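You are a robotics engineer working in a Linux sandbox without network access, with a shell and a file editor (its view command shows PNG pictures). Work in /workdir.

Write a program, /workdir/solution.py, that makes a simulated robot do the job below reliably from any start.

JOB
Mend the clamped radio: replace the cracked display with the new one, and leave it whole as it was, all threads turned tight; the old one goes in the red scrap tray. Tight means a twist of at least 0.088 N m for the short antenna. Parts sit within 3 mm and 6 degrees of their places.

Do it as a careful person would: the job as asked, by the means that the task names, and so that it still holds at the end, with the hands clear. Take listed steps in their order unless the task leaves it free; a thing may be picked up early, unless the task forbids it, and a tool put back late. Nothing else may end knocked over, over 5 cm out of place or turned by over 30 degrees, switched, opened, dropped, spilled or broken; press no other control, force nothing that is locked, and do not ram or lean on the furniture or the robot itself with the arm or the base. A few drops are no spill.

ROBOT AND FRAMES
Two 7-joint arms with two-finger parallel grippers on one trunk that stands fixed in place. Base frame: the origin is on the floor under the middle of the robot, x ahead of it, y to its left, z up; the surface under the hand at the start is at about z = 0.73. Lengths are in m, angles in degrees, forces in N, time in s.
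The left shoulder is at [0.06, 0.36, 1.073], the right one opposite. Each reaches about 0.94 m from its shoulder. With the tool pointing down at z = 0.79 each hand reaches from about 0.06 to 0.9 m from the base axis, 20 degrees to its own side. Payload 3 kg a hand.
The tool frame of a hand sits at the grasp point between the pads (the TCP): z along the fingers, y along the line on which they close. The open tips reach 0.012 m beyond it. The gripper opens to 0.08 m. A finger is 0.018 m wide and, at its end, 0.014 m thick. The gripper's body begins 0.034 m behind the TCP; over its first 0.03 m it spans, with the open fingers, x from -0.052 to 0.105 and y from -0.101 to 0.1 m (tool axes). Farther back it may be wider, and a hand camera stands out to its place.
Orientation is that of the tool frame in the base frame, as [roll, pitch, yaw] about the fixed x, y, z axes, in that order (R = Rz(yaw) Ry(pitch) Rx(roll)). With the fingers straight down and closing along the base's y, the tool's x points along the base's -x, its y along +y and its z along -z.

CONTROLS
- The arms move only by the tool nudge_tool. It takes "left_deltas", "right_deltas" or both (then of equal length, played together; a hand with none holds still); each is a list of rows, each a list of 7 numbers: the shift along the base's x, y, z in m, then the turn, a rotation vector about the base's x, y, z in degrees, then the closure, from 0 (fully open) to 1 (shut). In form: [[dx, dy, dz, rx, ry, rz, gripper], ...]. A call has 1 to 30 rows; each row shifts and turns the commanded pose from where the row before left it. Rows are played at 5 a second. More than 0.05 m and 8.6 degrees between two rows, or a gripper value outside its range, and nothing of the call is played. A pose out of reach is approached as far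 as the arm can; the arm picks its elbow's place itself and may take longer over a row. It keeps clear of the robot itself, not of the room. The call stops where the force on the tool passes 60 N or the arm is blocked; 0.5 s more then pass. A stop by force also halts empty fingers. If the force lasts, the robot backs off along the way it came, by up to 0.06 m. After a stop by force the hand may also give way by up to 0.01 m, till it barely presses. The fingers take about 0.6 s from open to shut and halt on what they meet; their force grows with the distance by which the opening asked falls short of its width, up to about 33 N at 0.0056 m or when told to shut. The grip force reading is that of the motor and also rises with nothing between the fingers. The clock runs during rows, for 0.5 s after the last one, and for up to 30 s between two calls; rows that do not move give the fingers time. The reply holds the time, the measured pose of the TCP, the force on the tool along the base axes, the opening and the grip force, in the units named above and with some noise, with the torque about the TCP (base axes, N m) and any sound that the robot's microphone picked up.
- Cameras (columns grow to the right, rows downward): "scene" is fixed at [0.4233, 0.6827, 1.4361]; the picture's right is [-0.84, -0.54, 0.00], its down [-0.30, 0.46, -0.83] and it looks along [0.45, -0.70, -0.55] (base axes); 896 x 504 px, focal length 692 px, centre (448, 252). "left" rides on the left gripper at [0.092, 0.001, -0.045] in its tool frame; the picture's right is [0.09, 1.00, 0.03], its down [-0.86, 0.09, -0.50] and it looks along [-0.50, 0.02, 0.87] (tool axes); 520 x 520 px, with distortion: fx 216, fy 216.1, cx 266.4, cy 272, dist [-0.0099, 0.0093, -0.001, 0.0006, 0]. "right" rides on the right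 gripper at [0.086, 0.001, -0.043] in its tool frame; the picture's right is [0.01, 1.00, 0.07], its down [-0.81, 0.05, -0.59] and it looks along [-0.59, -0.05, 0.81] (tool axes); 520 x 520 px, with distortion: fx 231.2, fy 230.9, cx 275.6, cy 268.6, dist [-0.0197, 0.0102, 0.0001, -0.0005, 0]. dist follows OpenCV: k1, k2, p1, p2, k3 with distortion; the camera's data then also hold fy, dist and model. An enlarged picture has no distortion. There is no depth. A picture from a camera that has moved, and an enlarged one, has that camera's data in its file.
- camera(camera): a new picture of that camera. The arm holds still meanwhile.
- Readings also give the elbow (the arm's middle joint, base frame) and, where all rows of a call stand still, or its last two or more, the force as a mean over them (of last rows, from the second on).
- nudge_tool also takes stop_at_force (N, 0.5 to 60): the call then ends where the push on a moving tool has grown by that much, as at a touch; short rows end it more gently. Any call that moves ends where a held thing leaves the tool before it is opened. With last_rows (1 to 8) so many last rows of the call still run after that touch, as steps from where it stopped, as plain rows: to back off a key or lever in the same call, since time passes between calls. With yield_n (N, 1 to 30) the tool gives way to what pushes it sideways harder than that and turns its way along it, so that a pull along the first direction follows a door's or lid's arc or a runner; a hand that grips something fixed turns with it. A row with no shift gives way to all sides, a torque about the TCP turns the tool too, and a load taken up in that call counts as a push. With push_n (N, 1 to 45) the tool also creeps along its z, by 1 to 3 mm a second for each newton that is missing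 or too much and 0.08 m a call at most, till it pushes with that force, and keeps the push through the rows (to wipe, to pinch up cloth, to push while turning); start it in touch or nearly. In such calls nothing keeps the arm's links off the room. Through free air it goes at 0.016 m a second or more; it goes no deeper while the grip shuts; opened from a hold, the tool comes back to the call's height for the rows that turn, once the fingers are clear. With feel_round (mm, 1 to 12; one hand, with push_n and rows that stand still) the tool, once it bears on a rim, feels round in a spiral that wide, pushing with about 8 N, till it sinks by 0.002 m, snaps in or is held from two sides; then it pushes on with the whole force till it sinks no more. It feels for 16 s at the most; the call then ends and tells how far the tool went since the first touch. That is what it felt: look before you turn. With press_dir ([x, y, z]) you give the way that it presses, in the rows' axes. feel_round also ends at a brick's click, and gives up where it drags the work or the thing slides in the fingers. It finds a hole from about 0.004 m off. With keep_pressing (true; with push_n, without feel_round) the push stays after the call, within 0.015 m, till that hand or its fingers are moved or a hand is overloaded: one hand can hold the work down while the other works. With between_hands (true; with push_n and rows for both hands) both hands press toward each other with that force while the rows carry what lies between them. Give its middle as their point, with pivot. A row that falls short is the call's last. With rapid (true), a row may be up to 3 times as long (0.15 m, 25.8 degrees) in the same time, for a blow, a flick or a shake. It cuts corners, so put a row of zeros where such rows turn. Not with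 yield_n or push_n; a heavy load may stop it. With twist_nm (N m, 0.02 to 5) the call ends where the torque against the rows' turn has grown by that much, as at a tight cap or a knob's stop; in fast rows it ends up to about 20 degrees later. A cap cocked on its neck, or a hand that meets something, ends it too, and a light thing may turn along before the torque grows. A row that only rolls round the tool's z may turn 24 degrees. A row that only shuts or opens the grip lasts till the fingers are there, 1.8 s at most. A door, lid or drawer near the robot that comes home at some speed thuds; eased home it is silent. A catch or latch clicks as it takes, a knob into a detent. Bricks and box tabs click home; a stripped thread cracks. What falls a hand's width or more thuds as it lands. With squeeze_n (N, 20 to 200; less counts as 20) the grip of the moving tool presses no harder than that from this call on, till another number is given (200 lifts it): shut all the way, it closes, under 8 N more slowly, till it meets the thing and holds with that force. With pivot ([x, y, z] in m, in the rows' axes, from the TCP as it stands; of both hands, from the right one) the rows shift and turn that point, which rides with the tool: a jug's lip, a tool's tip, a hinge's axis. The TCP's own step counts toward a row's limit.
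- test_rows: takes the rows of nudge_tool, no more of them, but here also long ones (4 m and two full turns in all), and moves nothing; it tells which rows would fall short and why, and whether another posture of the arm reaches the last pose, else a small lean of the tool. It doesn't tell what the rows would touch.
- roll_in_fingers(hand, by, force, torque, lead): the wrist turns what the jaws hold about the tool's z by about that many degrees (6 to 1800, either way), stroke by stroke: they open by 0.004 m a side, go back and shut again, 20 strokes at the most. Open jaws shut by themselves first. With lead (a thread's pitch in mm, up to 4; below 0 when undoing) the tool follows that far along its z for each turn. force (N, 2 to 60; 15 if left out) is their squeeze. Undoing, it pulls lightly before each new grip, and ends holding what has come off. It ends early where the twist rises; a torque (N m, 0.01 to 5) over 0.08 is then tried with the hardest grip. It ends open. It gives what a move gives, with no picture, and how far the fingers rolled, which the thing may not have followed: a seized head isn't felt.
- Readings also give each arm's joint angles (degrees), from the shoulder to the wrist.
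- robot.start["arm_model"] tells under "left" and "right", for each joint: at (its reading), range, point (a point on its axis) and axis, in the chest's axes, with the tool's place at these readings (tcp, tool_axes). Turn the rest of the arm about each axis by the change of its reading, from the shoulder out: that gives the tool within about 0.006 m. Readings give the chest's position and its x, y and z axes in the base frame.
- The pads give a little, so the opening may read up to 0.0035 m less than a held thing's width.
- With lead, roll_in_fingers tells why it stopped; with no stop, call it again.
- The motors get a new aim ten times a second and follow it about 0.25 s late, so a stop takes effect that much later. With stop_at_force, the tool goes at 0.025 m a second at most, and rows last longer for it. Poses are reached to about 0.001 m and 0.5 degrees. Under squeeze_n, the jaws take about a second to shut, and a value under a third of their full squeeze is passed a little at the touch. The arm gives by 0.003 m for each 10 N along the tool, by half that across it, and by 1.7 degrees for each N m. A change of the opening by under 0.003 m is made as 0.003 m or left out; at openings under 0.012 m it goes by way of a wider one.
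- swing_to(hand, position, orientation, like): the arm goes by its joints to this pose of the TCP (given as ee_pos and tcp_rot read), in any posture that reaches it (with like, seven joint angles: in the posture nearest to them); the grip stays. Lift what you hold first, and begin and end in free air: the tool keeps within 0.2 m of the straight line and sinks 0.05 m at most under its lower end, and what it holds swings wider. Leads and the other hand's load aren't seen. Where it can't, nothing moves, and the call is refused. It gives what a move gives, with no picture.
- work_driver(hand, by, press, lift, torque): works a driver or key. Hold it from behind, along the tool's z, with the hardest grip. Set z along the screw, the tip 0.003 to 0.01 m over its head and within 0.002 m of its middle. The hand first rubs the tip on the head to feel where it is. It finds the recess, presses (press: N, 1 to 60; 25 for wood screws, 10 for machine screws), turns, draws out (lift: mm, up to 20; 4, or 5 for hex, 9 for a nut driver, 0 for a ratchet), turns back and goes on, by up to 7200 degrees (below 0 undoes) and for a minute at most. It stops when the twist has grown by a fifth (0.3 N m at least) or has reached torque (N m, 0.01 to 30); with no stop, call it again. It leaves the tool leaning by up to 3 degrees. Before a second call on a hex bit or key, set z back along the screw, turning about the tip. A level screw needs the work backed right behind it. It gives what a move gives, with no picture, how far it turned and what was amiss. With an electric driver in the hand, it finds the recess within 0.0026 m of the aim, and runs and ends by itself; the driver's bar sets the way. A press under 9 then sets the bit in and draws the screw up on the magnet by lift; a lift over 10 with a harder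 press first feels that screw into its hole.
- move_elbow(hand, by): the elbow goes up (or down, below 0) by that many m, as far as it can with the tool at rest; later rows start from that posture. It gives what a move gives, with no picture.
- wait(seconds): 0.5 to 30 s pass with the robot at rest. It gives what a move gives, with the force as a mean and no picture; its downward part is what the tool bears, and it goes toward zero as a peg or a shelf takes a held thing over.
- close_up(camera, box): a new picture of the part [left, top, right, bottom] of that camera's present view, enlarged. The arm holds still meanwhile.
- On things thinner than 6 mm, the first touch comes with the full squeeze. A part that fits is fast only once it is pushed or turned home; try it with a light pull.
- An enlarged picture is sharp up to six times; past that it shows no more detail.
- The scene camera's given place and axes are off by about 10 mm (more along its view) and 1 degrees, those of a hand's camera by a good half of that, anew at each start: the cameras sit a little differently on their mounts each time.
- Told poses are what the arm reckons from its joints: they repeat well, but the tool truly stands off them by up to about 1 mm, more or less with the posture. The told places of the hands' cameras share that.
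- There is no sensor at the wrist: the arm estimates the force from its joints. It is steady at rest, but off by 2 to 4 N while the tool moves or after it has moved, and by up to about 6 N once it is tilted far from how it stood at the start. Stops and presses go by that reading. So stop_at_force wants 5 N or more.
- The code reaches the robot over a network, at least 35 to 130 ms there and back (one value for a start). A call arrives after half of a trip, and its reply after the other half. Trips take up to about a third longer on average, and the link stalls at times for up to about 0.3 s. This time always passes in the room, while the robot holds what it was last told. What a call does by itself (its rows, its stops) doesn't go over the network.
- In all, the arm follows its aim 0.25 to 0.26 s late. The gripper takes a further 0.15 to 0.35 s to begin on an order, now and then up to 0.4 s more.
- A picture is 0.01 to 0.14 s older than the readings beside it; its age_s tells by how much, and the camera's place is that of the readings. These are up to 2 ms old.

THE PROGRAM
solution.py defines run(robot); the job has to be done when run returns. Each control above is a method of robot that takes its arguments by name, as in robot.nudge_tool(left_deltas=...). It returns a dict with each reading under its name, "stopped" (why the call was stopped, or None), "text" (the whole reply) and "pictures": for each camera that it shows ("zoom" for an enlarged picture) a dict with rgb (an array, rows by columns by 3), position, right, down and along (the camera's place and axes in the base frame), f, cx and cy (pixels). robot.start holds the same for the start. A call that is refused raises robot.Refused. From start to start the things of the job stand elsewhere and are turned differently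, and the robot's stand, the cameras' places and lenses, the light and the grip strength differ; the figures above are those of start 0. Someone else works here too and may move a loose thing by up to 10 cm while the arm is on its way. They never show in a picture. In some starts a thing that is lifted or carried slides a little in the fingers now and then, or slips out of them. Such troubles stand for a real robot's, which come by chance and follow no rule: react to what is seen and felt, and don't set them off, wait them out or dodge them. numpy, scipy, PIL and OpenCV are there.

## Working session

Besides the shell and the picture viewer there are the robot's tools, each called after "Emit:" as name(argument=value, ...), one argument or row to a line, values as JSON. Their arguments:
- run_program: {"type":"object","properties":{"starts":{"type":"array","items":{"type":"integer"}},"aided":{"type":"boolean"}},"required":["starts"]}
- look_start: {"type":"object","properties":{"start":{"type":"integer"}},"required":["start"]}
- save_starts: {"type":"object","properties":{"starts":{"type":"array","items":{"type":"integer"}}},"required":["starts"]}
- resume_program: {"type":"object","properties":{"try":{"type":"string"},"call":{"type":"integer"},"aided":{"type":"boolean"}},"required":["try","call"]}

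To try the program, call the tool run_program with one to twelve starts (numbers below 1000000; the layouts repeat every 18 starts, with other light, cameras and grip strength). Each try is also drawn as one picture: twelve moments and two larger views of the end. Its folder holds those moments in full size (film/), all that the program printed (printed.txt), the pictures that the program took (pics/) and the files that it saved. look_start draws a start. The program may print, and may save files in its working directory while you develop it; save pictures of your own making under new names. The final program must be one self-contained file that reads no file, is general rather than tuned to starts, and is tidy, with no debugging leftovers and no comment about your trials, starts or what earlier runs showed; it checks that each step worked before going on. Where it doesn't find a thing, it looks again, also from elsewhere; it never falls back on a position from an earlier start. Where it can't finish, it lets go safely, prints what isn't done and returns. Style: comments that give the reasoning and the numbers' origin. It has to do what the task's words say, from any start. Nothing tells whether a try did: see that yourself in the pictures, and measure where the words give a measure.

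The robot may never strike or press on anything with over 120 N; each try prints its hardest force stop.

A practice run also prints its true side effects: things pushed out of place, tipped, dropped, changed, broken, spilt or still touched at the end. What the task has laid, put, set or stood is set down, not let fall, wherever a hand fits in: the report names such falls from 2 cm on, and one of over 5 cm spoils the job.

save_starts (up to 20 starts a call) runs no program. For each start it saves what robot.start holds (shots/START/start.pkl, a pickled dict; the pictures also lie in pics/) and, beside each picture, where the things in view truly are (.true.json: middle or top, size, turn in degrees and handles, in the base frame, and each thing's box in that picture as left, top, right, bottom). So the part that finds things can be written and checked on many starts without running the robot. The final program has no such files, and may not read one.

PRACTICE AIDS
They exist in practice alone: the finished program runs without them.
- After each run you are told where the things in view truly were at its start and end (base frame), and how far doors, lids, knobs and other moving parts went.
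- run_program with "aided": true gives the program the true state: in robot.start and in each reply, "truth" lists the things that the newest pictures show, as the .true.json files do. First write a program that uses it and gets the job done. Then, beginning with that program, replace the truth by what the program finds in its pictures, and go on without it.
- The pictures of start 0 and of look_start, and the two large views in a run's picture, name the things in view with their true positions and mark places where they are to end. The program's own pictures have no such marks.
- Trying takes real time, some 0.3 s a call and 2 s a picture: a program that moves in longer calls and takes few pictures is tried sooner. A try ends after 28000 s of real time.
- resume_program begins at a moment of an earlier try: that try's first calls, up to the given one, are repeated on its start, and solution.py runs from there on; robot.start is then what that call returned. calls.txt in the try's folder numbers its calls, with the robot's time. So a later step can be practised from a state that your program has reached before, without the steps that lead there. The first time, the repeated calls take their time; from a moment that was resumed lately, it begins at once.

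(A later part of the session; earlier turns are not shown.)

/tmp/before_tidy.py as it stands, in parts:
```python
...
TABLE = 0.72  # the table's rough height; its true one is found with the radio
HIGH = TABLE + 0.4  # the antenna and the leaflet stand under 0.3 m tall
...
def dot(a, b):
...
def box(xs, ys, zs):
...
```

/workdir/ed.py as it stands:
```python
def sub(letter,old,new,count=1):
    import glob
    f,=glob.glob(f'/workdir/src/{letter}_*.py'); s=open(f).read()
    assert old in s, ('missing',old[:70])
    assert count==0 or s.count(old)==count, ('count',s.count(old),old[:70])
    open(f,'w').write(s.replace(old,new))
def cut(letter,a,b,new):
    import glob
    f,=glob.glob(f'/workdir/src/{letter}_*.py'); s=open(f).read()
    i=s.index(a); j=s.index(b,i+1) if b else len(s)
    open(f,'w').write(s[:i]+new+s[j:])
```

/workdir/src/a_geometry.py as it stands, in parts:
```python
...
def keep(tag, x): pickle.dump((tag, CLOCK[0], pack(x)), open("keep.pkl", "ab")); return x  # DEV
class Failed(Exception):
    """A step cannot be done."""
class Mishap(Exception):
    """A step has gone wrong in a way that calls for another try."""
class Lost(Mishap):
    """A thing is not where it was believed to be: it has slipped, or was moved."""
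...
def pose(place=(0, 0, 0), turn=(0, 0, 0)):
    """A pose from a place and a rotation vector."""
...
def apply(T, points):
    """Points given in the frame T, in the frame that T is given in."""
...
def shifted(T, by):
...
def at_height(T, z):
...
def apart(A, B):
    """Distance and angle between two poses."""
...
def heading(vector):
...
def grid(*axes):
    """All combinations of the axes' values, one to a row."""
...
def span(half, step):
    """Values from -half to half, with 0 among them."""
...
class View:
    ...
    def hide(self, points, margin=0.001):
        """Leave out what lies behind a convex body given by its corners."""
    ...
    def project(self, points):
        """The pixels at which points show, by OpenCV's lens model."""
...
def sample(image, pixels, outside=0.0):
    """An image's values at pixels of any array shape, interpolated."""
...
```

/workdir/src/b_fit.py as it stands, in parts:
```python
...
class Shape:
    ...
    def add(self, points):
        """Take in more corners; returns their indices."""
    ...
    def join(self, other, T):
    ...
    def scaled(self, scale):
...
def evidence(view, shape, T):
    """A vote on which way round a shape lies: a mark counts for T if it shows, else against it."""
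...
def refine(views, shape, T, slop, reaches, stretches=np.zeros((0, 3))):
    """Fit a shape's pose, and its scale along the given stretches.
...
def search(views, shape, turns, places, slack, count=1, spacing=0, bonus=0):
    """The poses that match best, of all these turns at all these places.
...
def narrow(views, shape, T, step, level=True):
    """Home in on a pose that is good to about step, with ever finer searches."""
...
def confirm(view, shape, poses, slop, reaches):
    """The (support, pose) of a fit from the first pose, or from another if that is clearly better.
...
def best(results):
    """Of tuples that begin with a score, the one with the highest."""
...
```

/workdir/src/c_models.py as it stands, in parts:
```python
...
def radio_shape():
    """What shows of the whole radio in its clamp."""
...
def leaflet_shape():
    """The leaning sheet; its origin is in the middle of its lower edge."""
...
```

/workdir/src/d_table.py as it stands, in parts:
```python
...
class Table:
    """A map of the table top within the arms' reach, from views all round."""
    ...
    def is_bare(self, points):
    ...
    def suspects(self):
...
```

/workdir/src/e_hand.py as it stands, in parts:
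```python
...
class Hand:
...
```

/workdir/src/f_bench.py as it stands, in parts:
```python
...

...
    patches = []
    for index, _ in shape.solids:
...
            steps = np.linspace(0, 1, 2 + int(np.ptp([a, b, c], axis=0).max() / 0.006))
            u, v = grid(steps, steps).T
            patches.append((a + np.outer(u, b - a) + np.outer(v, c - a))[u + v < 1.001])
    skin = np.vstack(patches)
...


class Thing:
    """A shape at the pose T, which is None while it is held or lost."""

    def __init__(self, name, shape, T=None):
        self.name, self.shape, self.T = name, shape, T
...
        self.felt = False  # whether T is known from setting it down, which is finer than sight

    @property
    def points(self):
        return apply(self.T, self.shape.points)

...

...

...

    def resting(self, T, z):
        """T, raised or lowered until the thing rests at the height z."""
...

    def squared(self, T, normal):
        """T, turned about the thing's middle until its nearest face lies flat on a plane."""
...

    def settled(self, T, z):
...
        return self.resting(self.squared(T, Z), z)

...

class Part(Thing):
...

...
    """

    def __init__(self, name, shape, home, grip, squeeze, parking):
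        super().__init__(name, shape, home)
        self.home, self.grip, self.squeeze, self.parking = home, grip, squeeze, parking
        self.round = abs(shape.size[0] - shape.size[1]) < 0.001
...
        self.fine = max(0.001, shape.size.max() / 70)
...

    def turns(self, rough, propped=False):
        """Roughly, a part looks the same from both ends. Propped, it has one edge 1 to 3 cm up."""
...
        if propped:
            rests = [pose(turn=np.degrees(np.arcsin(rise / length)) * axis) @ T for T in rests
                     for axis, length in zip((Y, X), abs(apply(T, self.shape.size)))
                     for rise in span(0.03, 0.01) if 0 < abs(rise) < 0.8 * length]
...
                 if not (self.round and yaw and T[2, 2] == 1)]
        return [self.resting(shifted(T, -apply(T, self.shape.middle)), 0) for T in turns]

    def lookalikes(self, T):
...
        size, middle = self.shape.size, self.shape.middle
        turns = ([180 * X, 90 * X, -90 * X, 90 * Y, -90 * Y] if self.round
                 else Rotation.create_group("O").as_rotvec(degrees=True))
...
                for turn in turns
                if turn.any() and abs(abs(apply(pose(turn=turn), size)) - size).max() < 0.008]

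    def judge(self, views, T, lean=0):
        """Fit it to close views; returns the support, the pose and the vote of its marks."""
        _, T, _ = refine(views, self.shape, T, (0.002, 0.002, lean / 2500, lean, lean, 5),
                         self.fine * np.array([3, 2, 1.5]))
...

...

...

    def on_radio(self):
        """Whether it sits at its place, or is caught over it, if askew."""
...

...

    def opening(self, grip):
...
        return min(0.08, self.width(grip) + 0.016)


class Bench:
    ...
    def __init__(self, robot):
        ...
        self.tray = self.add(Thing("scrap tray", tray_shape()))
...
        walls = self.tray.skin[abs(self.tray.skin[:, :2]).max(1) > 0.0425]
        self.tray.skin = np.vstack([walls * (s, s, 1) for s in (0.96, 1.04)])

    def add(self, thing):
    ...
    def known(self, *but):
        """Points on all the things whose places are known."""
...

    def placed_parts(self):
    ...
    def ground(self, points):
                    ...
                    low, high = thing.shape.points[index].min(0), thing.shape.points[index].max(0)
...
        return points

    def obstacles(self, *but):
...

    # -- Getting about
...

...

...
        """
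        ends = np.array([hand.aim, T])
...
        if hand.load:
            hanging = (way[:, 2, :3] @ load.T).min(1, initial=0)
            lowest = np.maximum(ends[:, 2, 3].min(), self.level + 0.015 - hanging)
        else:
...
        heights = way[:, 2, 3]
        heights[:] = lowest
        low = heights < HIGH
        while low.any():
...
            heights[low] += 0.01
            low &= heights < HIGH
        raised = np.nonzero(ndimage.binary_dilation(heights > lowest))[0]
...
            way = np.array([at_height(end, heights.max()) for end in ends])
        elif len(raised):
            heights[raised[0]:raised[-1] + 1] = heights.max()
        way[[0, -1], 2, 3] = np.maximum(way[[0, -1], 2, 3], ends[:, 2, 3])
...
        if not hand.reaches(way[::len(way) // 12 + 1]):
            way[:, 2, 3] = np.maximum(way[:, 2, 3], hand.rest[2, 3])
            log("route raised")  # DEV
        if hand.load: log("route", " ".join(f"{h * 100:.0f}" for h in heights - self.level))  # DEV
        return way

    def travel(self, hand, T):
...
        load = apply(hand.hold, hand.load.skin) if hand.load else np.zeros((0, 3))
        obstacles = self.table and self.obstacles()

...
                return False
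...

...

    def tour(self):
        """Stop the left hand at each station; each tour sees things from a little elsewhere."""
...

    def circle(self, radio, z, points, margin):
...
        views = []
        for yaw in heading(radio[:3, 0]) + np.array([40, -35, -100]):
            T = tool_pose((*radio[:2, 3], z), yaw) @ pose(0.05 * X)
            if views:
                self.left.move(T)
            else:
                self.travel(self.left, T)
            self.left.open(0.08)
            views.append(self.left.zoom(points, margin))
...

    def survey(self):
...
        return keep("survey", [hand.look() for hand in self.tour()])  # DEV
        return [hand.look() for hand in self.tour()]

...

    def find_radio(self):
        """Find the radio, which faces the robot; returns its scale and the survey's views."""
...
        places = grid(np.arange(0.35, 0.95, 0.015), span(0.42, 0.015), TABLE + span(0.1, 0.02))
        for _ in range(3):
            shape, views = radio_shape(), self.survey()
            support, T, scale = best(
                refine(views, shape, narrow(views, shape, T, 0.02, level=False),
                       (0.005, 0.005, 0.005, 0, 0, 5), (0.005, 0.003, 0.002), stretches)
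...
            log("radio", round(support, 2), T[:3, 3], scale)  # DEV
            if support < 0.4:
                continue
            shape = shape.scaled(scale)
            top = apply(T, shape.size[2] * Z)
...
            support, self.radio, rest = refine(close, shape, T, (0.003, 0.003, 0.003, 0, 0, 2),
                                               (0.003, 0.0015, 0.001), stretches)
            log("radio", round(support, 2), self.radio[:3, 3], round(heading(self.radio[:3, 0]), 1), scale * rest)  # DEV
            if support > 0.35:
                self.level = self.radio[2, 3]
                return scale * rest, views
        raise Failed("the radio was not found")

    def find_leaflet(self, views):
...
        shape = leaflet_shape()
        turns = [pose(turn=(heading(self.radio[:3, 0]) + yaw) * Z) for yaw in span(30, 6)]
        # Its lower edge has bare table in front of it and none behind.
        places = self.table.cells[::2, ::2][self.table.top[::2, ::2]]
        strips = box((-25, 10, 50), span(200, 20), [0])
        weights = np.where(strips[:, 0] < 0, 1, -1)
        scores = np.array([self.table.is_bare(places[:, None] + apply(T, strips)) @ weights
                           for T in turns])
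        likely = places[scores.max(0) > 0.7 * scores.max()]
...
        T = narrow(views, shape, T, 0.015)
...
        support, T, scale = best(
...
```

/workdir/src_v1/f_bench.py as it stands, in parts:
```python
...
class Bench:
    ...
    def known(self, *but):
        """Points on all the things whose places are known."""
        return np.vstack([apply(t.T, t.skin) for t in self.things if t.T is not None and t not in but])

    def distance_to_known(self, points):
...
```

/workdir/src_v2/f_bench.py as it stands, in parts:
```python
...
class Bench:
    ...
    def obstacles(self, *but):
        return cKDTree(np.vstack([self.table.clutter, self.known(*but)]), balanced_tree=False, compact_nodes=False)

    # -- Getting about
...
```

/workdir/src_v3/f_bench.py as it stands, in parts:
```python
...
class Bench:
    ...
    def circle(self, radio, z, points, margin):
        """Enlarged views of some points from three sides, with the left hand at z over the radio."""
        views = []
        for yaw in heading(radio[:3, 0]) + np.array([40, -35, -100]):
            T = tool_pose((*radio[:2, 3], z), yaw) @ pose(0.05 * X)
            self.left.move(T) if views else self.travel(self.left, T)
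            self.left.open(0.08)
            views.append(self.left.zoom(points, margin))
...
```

```bash
cd /workdir && cat > /tmp/tidy3.py <<'E'
import sys; sys.path.insert(0,'/workdir')
from ed import *
cut('f','class Thing:','    @property\n    def points','''def skin_of(shape):
    """Points all over a shape's solids, some 5 mm apart, for keeping clear of it."""
    patches = []
    for index, _ in shape.solids:
        corners = shape.points[index]
        for a, b, c in corners[ConvexHull(corners, qhull_options="QJ").simplices]:
            steps = np.linspace(0, 1, 2 + int(np.ptp([a, b, c], axis=0).max() / 0.006))
            u, v = grid(steps, steps).T
            patches.append((a + np.outer(u, b - a) + np.outer(v, c - a))[u + v < 1.001])
    skin = np.vstack(patches)
    return skin[np.unique(np.round(skin / 0.004), axis=0, return_index=True)[1]]


class Thing:
    """A shape at the pose T, which is None while it is held or lost."""

    def __init__(self, name, shape, T=None):
        self.name, self.shape, self.T = name, shape, T
        self.skin = skin_of(shape)
        self.felt = False  # whether T is known from setting it down, which is finer than sight

''')
cut('f','    def resting(self, T, z):','    def squared','''    def bottom(self, T):
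        """The height of its lowest point, were it at T."""
        return apply(T, self.shape.points)[:, 2].min()

    def resting(self, T, z):
        """T, raised or lowered until the thing rests at the height z."""
        return shifted(T, (z - self.bottom(T)) * Z)

''')
sub('f','''    def settled(self, T, z):
''','''    def settled(self, T, z):
        """How it comes to lie if it is let go at T, on a ground at the height z."""
''')
cut('f','class Part(Thing):','    def on_radio','''class Part(Thing):
    """A part of the radio.

    home is its pose there, grip the tool's pose on it for fitting, squeeze the force to hold it
    with, and parking the point in the radio's frame near which it is to wait.
    """

    def __init__(self, name, shape, home, grip, squeeze, parking):
        super().__init__(name, shape, home)
        self.home, self.grip, self.squeeze, self.parking = home, grip, squeeze, parking
        self.round = abs(shape.size[0] - shape.size[1]) < 0.001
        # How well its edges can fit, since its size is known to 1 or 2 %.
        self.fine = max(0.001, shape.size.max() / 70)
        self.done = False  # whether it has been put where it is to end

    def turns(self, rough, propped=False):
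        """Roughly, a part looks the same from both ends. Propped, it has one edge 1 to 3 cm up."""
        faces = [0 * Y, 90 * Y, 90 * X, -90 * Y, -90 * X, 180 * X]
        rests = [pose(turn=face) for face in faces[:2 if self.round else 3 if rough else 6]]
        if propped:
            rests = [pose(turn=np.degrees(np.arcsin(rise / length)) * axis) @ T for T in rests
                     for axis, length in zip((Y, X), abs(apply(T, self.shape.size)))
                     for rise in span(0.03, 0.01) if 0 < abs(rise) < 0.8 * length]
        yaws = range(0, 180 if rough else 360, 12)
        turns = [pose(turn=yaw * Z) @ T for T in rests for yaw in yaws
                 if not (self.round and yaw and T[2, 2] == 1)]
        return [self.resting(shifted(T, -apply(T, self.shape.middle)), 0) for T in turns]

    def lookalikes(self, T):
        """The other ways round in which it would take up the same room as at T, to 8 mm."""
        size, middle = self.shape.size, self.shape.middle
        turns = ([180 * X, 90 * X, -90 * X, 90 * Y, -90 * Y] if self.round
                 else Rotation.create_group("O").as_rotvec(degrees=True))
        return [self.resting(T @ pose(middle, turn) @ pose(-middle), self.bottom(T))
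                for turn in turns
                if turn.any() and abs(abs(apply(pose(turn=turn), size)) - size).max() < 0.008]

    def judge(self, views, T, lean=0):
        """Fit it to close views; returns the support, the pose and the vote of its marks."""
        _, T, _ = refine(views, self.shape, T, (0.002, 0.002, lean / 2500, lean, lean, 5),
                         self.fine * np.array([3, 2, 1.5]))
        # The views disagree by up to 2 mm, which each is allowed to make up for.
        fits = [refine([view], self.shape, T, (0.001, 0.001, 0, 0, 0, 1),
                       self.fine * np.array([3, 1.5, 1])) for view in views]
        # Scraps of outline and few views make for chance matches.
        shown = [sample(view.usable, view.project(apply(T, self.skin))).mean() for view in views]
        support = np.dot([support for support, *_ in fits], shown) / (sum(shown) + 0.3)
        vote = sum(evidence(view, self.shape, A) for view, (_, A, _) in zip(views, fits))
        return support, T, vote

    def way_round(self, views, T, lean=0, margin=0):
        """Judge T and its lookalikes, which have to win by the margin.

        Returns the winner's support and pose, and whether it is a lookalike.
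        """
        ways = [self.judge(views, A, lean) for A in (T, *self.lookalikes(T))]
        log("  ways", np.array([s for s, *_ in ways]).round(2), np.array([e for *_, e in ways]).round(1))  # DEV
        weight = 0.75 * (1 + len(views))  # the vote is a sum over the views, the support a mean
        return best((weight * support + vote - margin * (n > 0), support, A, n > 0)
                    for n, (support, A, vote) in enumerate(ways))[1:]

''')
sub('f','''    def opening(self, grip):
''','''    def opening(self, grip):
        """A gap that leaves 8 mm on each side of it."""
''')
sub('f','''        walls = self.tray.skin[abs(self.tray.skin[:, :2]).max(1) > 0.0425]
        self.tray.skin = np.vstack([walls * (s, s, 1) for s in (0.96, 1.04)])  # it is hollow; a fit lies mid-wall
''','''        # The tray is hollow, and a fit lies in the middle of its walls: keep their two faces.
        walls = self.tray.skin[abs(self.tray.skin[:, :2]).max(1) > 0.0425]
        self.tray.skin = np.vstack([walls * (s, s, 1) for s in (0.96, 1.04)])
''')
sub('f','''        return np.vstack([apply(t.T, t.skin) for t in self.things if t.T is not None and t not in but])
''','''        return np.vstack([apply(thing.T, thing.skin) for thing in self.things
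                          if thing.T is not None and thing not in but])
''')
sub('f','''                    if colour:
                        points[((low[:2] < local) & (local < high[:2])).all(1), 2] = thing.T[2, 3] + high[2]
''','''                    if colour:  # the clamp's plate and the housing are broad enough to lie on
                        over = ((low[:2] < local) & (local < high[:2])).all(1)
                        points[over, 2] = thing.T[2, 3] + high[2]
''')
sub('f','''        return cKDTree(np.vstack([self.table.clutter, self.known(*but)]), balanced_tree=False, compact_nodes=False)
''','''        """A search tree of the points to keep clear of."""
        points = np.vstack([self.table.clutter, self.known(*but)])
        return cKDTree(points, balanced_tree=False, compact_nodes=False)
''')
cut('f','    def travel(self, hand, T):','    def tour(self):','''    def route(self, hand, T, load, cramped):
        """Poses from over the hand to over T, no higher than leaves room.

        A load keeps low over the open table, so that it has not far to fall.
        """
        ends = np.array([hand.aim, T])
        way = np.array(hand.way([at_height(end, 0) for end in ends], 0.018, 7))  # 9 cm a second
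        if hand.load:
            hanging = (way[:, 2, :3] @ load.T).min(1, initial=0)
            lowest = np.maximum(ends[:, 2, 3].min(), self.level + 0.015 - hanging)
        else:
            lowest = np.clip(hand.rest[2, 3], *sorted(ends[:, 2, 3]))
        heights = way[:, 2, 3]
        heights[:] = lowest
        low = heights < HIGH
        while low.any():
            low[low] = cramped(way[low])
            heights[low] += 0.01
            low &= heights < HIGH
        raised = np.nonzero(ndimage.binary_dilation(heights > lowest))[0]
        if not hand.load:  # an empty hand goes straight across, at full speed
            way = np.array([at_height(end, heights.max()) for end in ends])
        elif len(raised):
            heights[raised[0]:raised[-1] + 1] = heights.max()
        way[[0, -1], 2, 3] = np.maximum(way[[0, -1], 2, 3], ends[:, 2, 3])
        # A joint at its end throws the tool off its way, which only does no harm high up.
        if not hand.reaches(way[::len(way) // 12 + 1]):
            way[:, 2, 3] = np.maximum(way[:, 2, 3], hand.rest[2, 3])
            log("route raised")  # DEV
        if hand.load: log("route", " ".join(f"{h * 100:.0f}" for h in heights - self.level))  # DEV
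        return way

    def travel(self, hand, T):
        """Go up, across and down to T; with under 2 cm of room the hand feels its way down."""
        load = apply(hand.hold, hand.load.skin) if hand.load else np.zeros((0, 3))
        obstacles = self.table and self.obstacles()

        def cramped(poses):
            if self.table is None:  # until there is a map, the hands keep over everything
                return False
            return hand.room(poses, hand.gap, obstacles, self.level, load) < 0.02

        way = self.route(hand, T, load, cramped)
        hand.move(way[0], *way)  # a move cuts a corner that is given only once
        hand.untwist()
        down = np.array(hand.way([way[-1], T], 0.012, 8))
        tight = down[cramped(down)]
        if len(tight):
            hand.go_to_height(min(tight[0][2, 3] + 0.012, way[-1][2, 3]))
            if hand.lower(T[2, 3], step=0.005):
                self.failures.append(T)
                log("blocked", hand.T[2, 3] - T[2, 3], hand.force, hand.room(hand.T[None], hand.gap, obstacles, self.level), hand.q)  # DEV
                raise Mishap(f"something is in the way of the {hand.side} hand")
        if way[-1][2, 3] > T[2, 3]:
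            hand.move(T)

''')
sub('f','''        """Enlarged views of some points from three sides, with the left hand at z over the radio."""
''','''        """Enlarged views of some points from three sides, with the left hand over the radio."""
''')
sub('f','''            self.left.move(T) if views else self.travel(self.left, T)
''','''            if views:
                self.left.move(T)
            else:
                self.travel(self.left, T)
''')
sub('f','''    def survey(self):
''','''    def survey(self):
        """Whole views from all the stations."""
''')
cut('f','    def find_radio(self):',None,'''    def find_radio(self):
        """Find the radio, which faces the robot; returns its scale and the survey's views."""
        stretches = 0.04 * np.array([(1, 1, 0), (0, 0, 1)])  # sizes differ by some percent
        turns = [pose(turn=yaw * Z) for yaw in (-30, 0, 30)]
        places = grid(np.arange(0.35, 0.95, 0.015), span(0.42, 0.015), TABLE + span(0.1, 0.02))
        for _ in range(3):
            shape, views = radio_shape(), self.survey()
            support, T, scale = best(
                refine(views, shape, narrow(views, shape, T, 0.02, level=False),
                       (0.005, 0.005, 0.005, 0, 0, 5), (0.005, 0.003, 0.002), stretches)
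                for T in search(views, shape, turns, places, 0.011, count=5, spacing=0.03))
            log("radio", round(support, 2), T[:3, 3], scale)  # DEV
            if support < 0.4:
                continue
            shape = shape.scaled(scale)
            top = apply(T, shape.size[2] * Z)
            close = self.circle(T, top[2] + 0.04, [top - 0.11 * Z], 0.075)
            support, self.radio, rest = refine(close, shape, T, (0.003, 0.003, 0.003, 0, 0, 2),
                                               (0.003, 0.0015, 0.001), stretches)
            log("radio", round(support, 2), self.radio[:3, 3], round(heading(self.radio[:3, 0]), 1), scale * rest)  # DEV
            if support > 0.35:
                self.level = self.radio[2, 3]
                return scale * rest, views
        raise Failed("the radio was not found")

    def find_leaflet(self, views):
        """Find the leaflet, which is too tall and too plain for the table's map."""
        shape = leaflet_shape()
        turns = [pose(turn=(heading(self.radio[:3, 0]) + yaw) * Z) for yaw in span(30, 6)]
        # Its lower edge has bare table in front of it and none behind.
        places = self.table.cells[::2, ::2][self.table.top[::2, ::2]]
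        strips = box((-25, 10, 50), span(200, 20), [0])
        weights = np.where(strips[:, 0] < 0, 1, -1)
        scores = np.array([self.table.is_bare(places[:, None] + apply(T, strips)) @ weights
                           for T in turns])
        likely = places[scores.max(0) > 0.7 * scores.max()]
        T, = search(views, shape, turns, likely, 0.012)
        T = narrow(views, shape, T, 0.015)
        # Its top is white on a white wall: where that does not show, it keeps its proportions.
        support, T, scale = best(
            refine(views, shape, T, (0.01, 0.01, 0, 0, 0, 5), (0.02, 0.01, 0.005, 0.004), stretches)
            for stretches in (0.1 * np.eye(3), 0.1 * np.ones((1, 3))))
        log("leaflet", round(support, 2), T[:3, 3], scale)  # DEV
        if support > 0.35:  # else it stays in the table's map, as an unknown thing
            self.add(Thing("leaflet", shape.scaled(scale), T))

    def on_fixture(self, points):
        return cKDTree(self.fixtures[:, :2]).query(points[..., :2])[0] < 0.009

    def doubt(self, points):
        """What to take off the score of a find where something else stands."""
        others = [part.covers(points) for part in self.placed_parts() if not part.on_radio()]
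        return 0.25 * np.any([self.on_fixture(points), *others], axis=0)

    def identify(self, part, views, guess, manner):
        """How well, and in which pose, close views show the part near a guess.

        It may rest "flat" on the ground, "perched" on something low or "propped" against it.
        """
        around = part.fine * grid(span(24, 3), span(24, 3), [0])
        near = self.ground(apply(guess, part.shape.middle) + around)
        odd, count, spacing = manner != "flat", 5, 0
        lean = 5 * odd
        if manner == "perched":
            near, count, spacing = np.vstack([near + up * Z for up in (0, 0.01, 0.02)]), 8, 0.008
        elif manner == "propped":
            near[:, 2] = near[:, 2].min()
        starts = search(views, part.shape, part.turns(odd, manner == "propped"), near,
                        2 * part.fine, count, spacing, -self.doubt(near))
        support, T, _ = best(part.judge(views, narrow(views, part.shape, T, 0.004), lean)
                             for T in starts)
        if support > 0.3:
            support, T, _ = part.way_round(views, T, lean)
        middle = apply(T, part.shape.middle)
        log("  candidate", part.name, round(support, 2), self.doubt(middle), len(views), middle, T[:3, 2], round(heading(T[:3, 1]) - 90))  # DEV
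        # With more freedom, anything fits a little better.
        return support - self.doubt(middle) - 0.06 * odd, T

    def guesses(self, thing, views, near, count):
        """Poses at which whole views suggest the thing.

        First come those that match best, cover the table, stand apart
        from the edges of known things and lie near a point.
        """
        places = self.table.suspects()
        places = places[self.distance_to_known(places) > 0.006]
        covered = ~self.table.is_bare(places) & ~self.in_tray(places)
        bonus = (0.25 * covered - self.doubt(places)
                 + 15 * np.minimum(self.distance_to_known(places), 0.022)
                 - 0.6 * np.linalg.norm((places - near)[:, :2], axis=1))
        turns = thing.turns(rough=True)
        return search(views, thing.shape, turns, places, 0.004, count, 0.025, bonus)

    def locate(self, thing, near, views=None):
        """Search the whole table for a thing, and bring the map of the table up to date.

        Each further round looks from elsewhere, at more guesses, and allows for more being hidden.
        """
        thing.T, thing.felt = None, False
        for count, enough in ((5, 0.5), (8, 0.45), (12, 0.35)):
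            views = views or self.survey()
            self.table = Table(views, (*self.radio[:2, 3], self.level))
            for part in self.placed_parts():  # a falling part may have knocked others away
                if self.table.is_bare(apply(part.T, part.skin)).mean() > 0.8:
                    log("gone", part.name)  # DEV
                    part.T = None
            guesses, scale = self.guesses(thing, views, near, count), 1
            if isinstance(thing, Part):
                # Whole views don't show a part on the radio or its clamp: look right below, too.
                guesses.append(pose(self.ground([near])[0] + 0.01 * Z - thing.shape.middle))
                support, T = self.decide(thing, near, guesses, self.inspect(thing, guesses))
            else:
                support, T, scale = best(
                    refine(views, thing.shape, T, (0.005, 0.005, 0, 0, 0, 8),
                           (0.012, 0.008, 0.004, 0.004), 0.1 * np.eye(3)[:2]) for T in guesses)
                log("tray size", scale * thing.shape.size)  # DEV
            log("locate", thing.name, round(support, 2), T[:3, 3])  # DEV
            if support > enough:
                thing.T, thing.shape, thing.skin = T, thing.shape.scaled(scale), thing.skin * scale
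            self.strike_known()
            if thing.T is not None:
                return
            views = None
        raise Failed(f"the {thing.name} was not found")

    def strike_known(self):
        """Take the known things out of the map's clutter, where shadows make them 2 cm wider."""
        clutter = self.table.clutter[~self.in_tray(self.table.clutter)]
        fringe = np.where(self.on_fixture(clutter), 0.015, 0.025)
        self.table.clutter = clutter[self.distance_to_known(clutter) > fringe]

    def inspect(self, part, guesses):
        """Parts are too small for whole views: enlarge each guess from each station in sight."""
        close, known = [[] for _ in guesses], cKDTree(self.known())
        for hand in self.tour():
            for T, views in zip(guesses, close):
                point = apply(T, part.shape.middle)
                sight = np.linspace(point, (hand.T @ hand.eye)[:3, 3], 80)[7:]
                if hand.sees(point) and known.query(sight)[0].min() > 0.009:
                    views.append(hand.zoom([point], 0.7 * part.shape.size.max() + 0.02))
        keep("inspect", (part.name, part.shape.points, guesses, close, self.level))  # DEV
        return close

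    def decide(self, part, near, guesses, close):
        """The best find; of two good ones, as the two displays give, the nearer one."""
        found = [(0, guesses[0])]
        for manner in ("flat", "perched", "propped"):
            if best(found)[0] < 0.55:
                found += [self.identify(part, views, T, manner)
                          for T, views in zip(guesses, close) if len(views) > 1]
        return best((min(support, 0.6) - 0.2 * np.linalg.norm(T[:2, 3] - near[:2]), support, T)
                    for support, T in found)[1:]

    def find_on_seat(self, part):
        """Tell whether a part sits at its place in the radio, or is caught over it."""
        self.engage(self.left)
        z = self.level + 0.32  # over a housing that stands on the shafts
        self.left.go_to_height(z)
        rises = grid([0], [0], np.arange(0, self.clear_height(part), 0.0015))
        points = apply(part.home, part.shape.points)
        views = self.circle(self.radio, z, np.vstack([points, points + rises[-1]]), 0.01)
        keep("seat", (part.name, part.shape.points, part.home, rises, views))  # DEV
        T, = search(views, part.shape, [part.home], rises, 0.0015)
        support, T, _ = refine(views, part.shape, T, (0.002, 0.002, 0.002, 2, 2, 0),
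                               (0.003, 0.0015, 0.001))
        log("seat", part.name, round(support, 2), (T - part.home)[:3, 3] * 1000)  # DEV
        if support <= 0.45:
            return False
        part.T = part.home if apart(T, part.home)[0] < 0.003 else at_height(part.home, T[2, 3])
        return True

    def clear_height(self, part):
        """How far over its place a part's foot is 5 mm clear of the shafts' ends."""
        return self.chassis.points[:, 2].max() + 0.005 - part.home[2, 3]

    def recheck(self, hand, thing):
        """Look once more from close by: the thing is lost unless it is about where expected."""
        view = hand.zoom(thing.points, 0.012)
        if hand.load:
            view.hide(apply(hand.T @ hand.hold, hand.load.shape.points))
        keep("still", (thing.name, thing.shape.points, thing.T, view))  # DEV
        small = isinstance(thing, Part)
        spin = 0 if small and thing.round and thing.T[2, 2] ** 2 > 0.5 else 3
        shifts = grid(span(0.008, 0.002), span(0.008, 0.002), [0])
        moved, = search([view], thing.shape, [thing.T], shifts, 0.002)
        support, T = confirm(view, thing.shape, (thing.T, moved), (0.002, 0.002, 0, 0, 0, spin),
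                             (0.003, 0.0015, 0.001) if small else (0.01, 0.008))
        log("still", thing.name, round(support, 2), (T - thing.T)[:3, 3] * 1000, round(apart(T, thing.T)[1], 1))  # DEV
        distance, angle = apart(T, thing.T)
        if support < (0.38 if distance < 0.01 else 0.55):
            raise Lost(thing, hand)
        if small:
            _, other, flipped = thing.way_round([view], T, margin=0.5)  # a plain mark's vote
            if flipped:
                thing.T = other
                raise Mishap(f"the {thing.name} lies another way round")
        if not thing.felt or distance > 0.003 or angle > 3:  # more than one view can be off
            thing.T = T
''')
E
python /tmp/tidy3.py && cat src/[a-f]_*.py | grep -v '# DEV$' | awk 'length>100 {print length": "$0}'
```

```text
101:         self.body = self.BODY * (1, 1 if side == "left" else -1, 1, 1)  # the hands mirror each other
```

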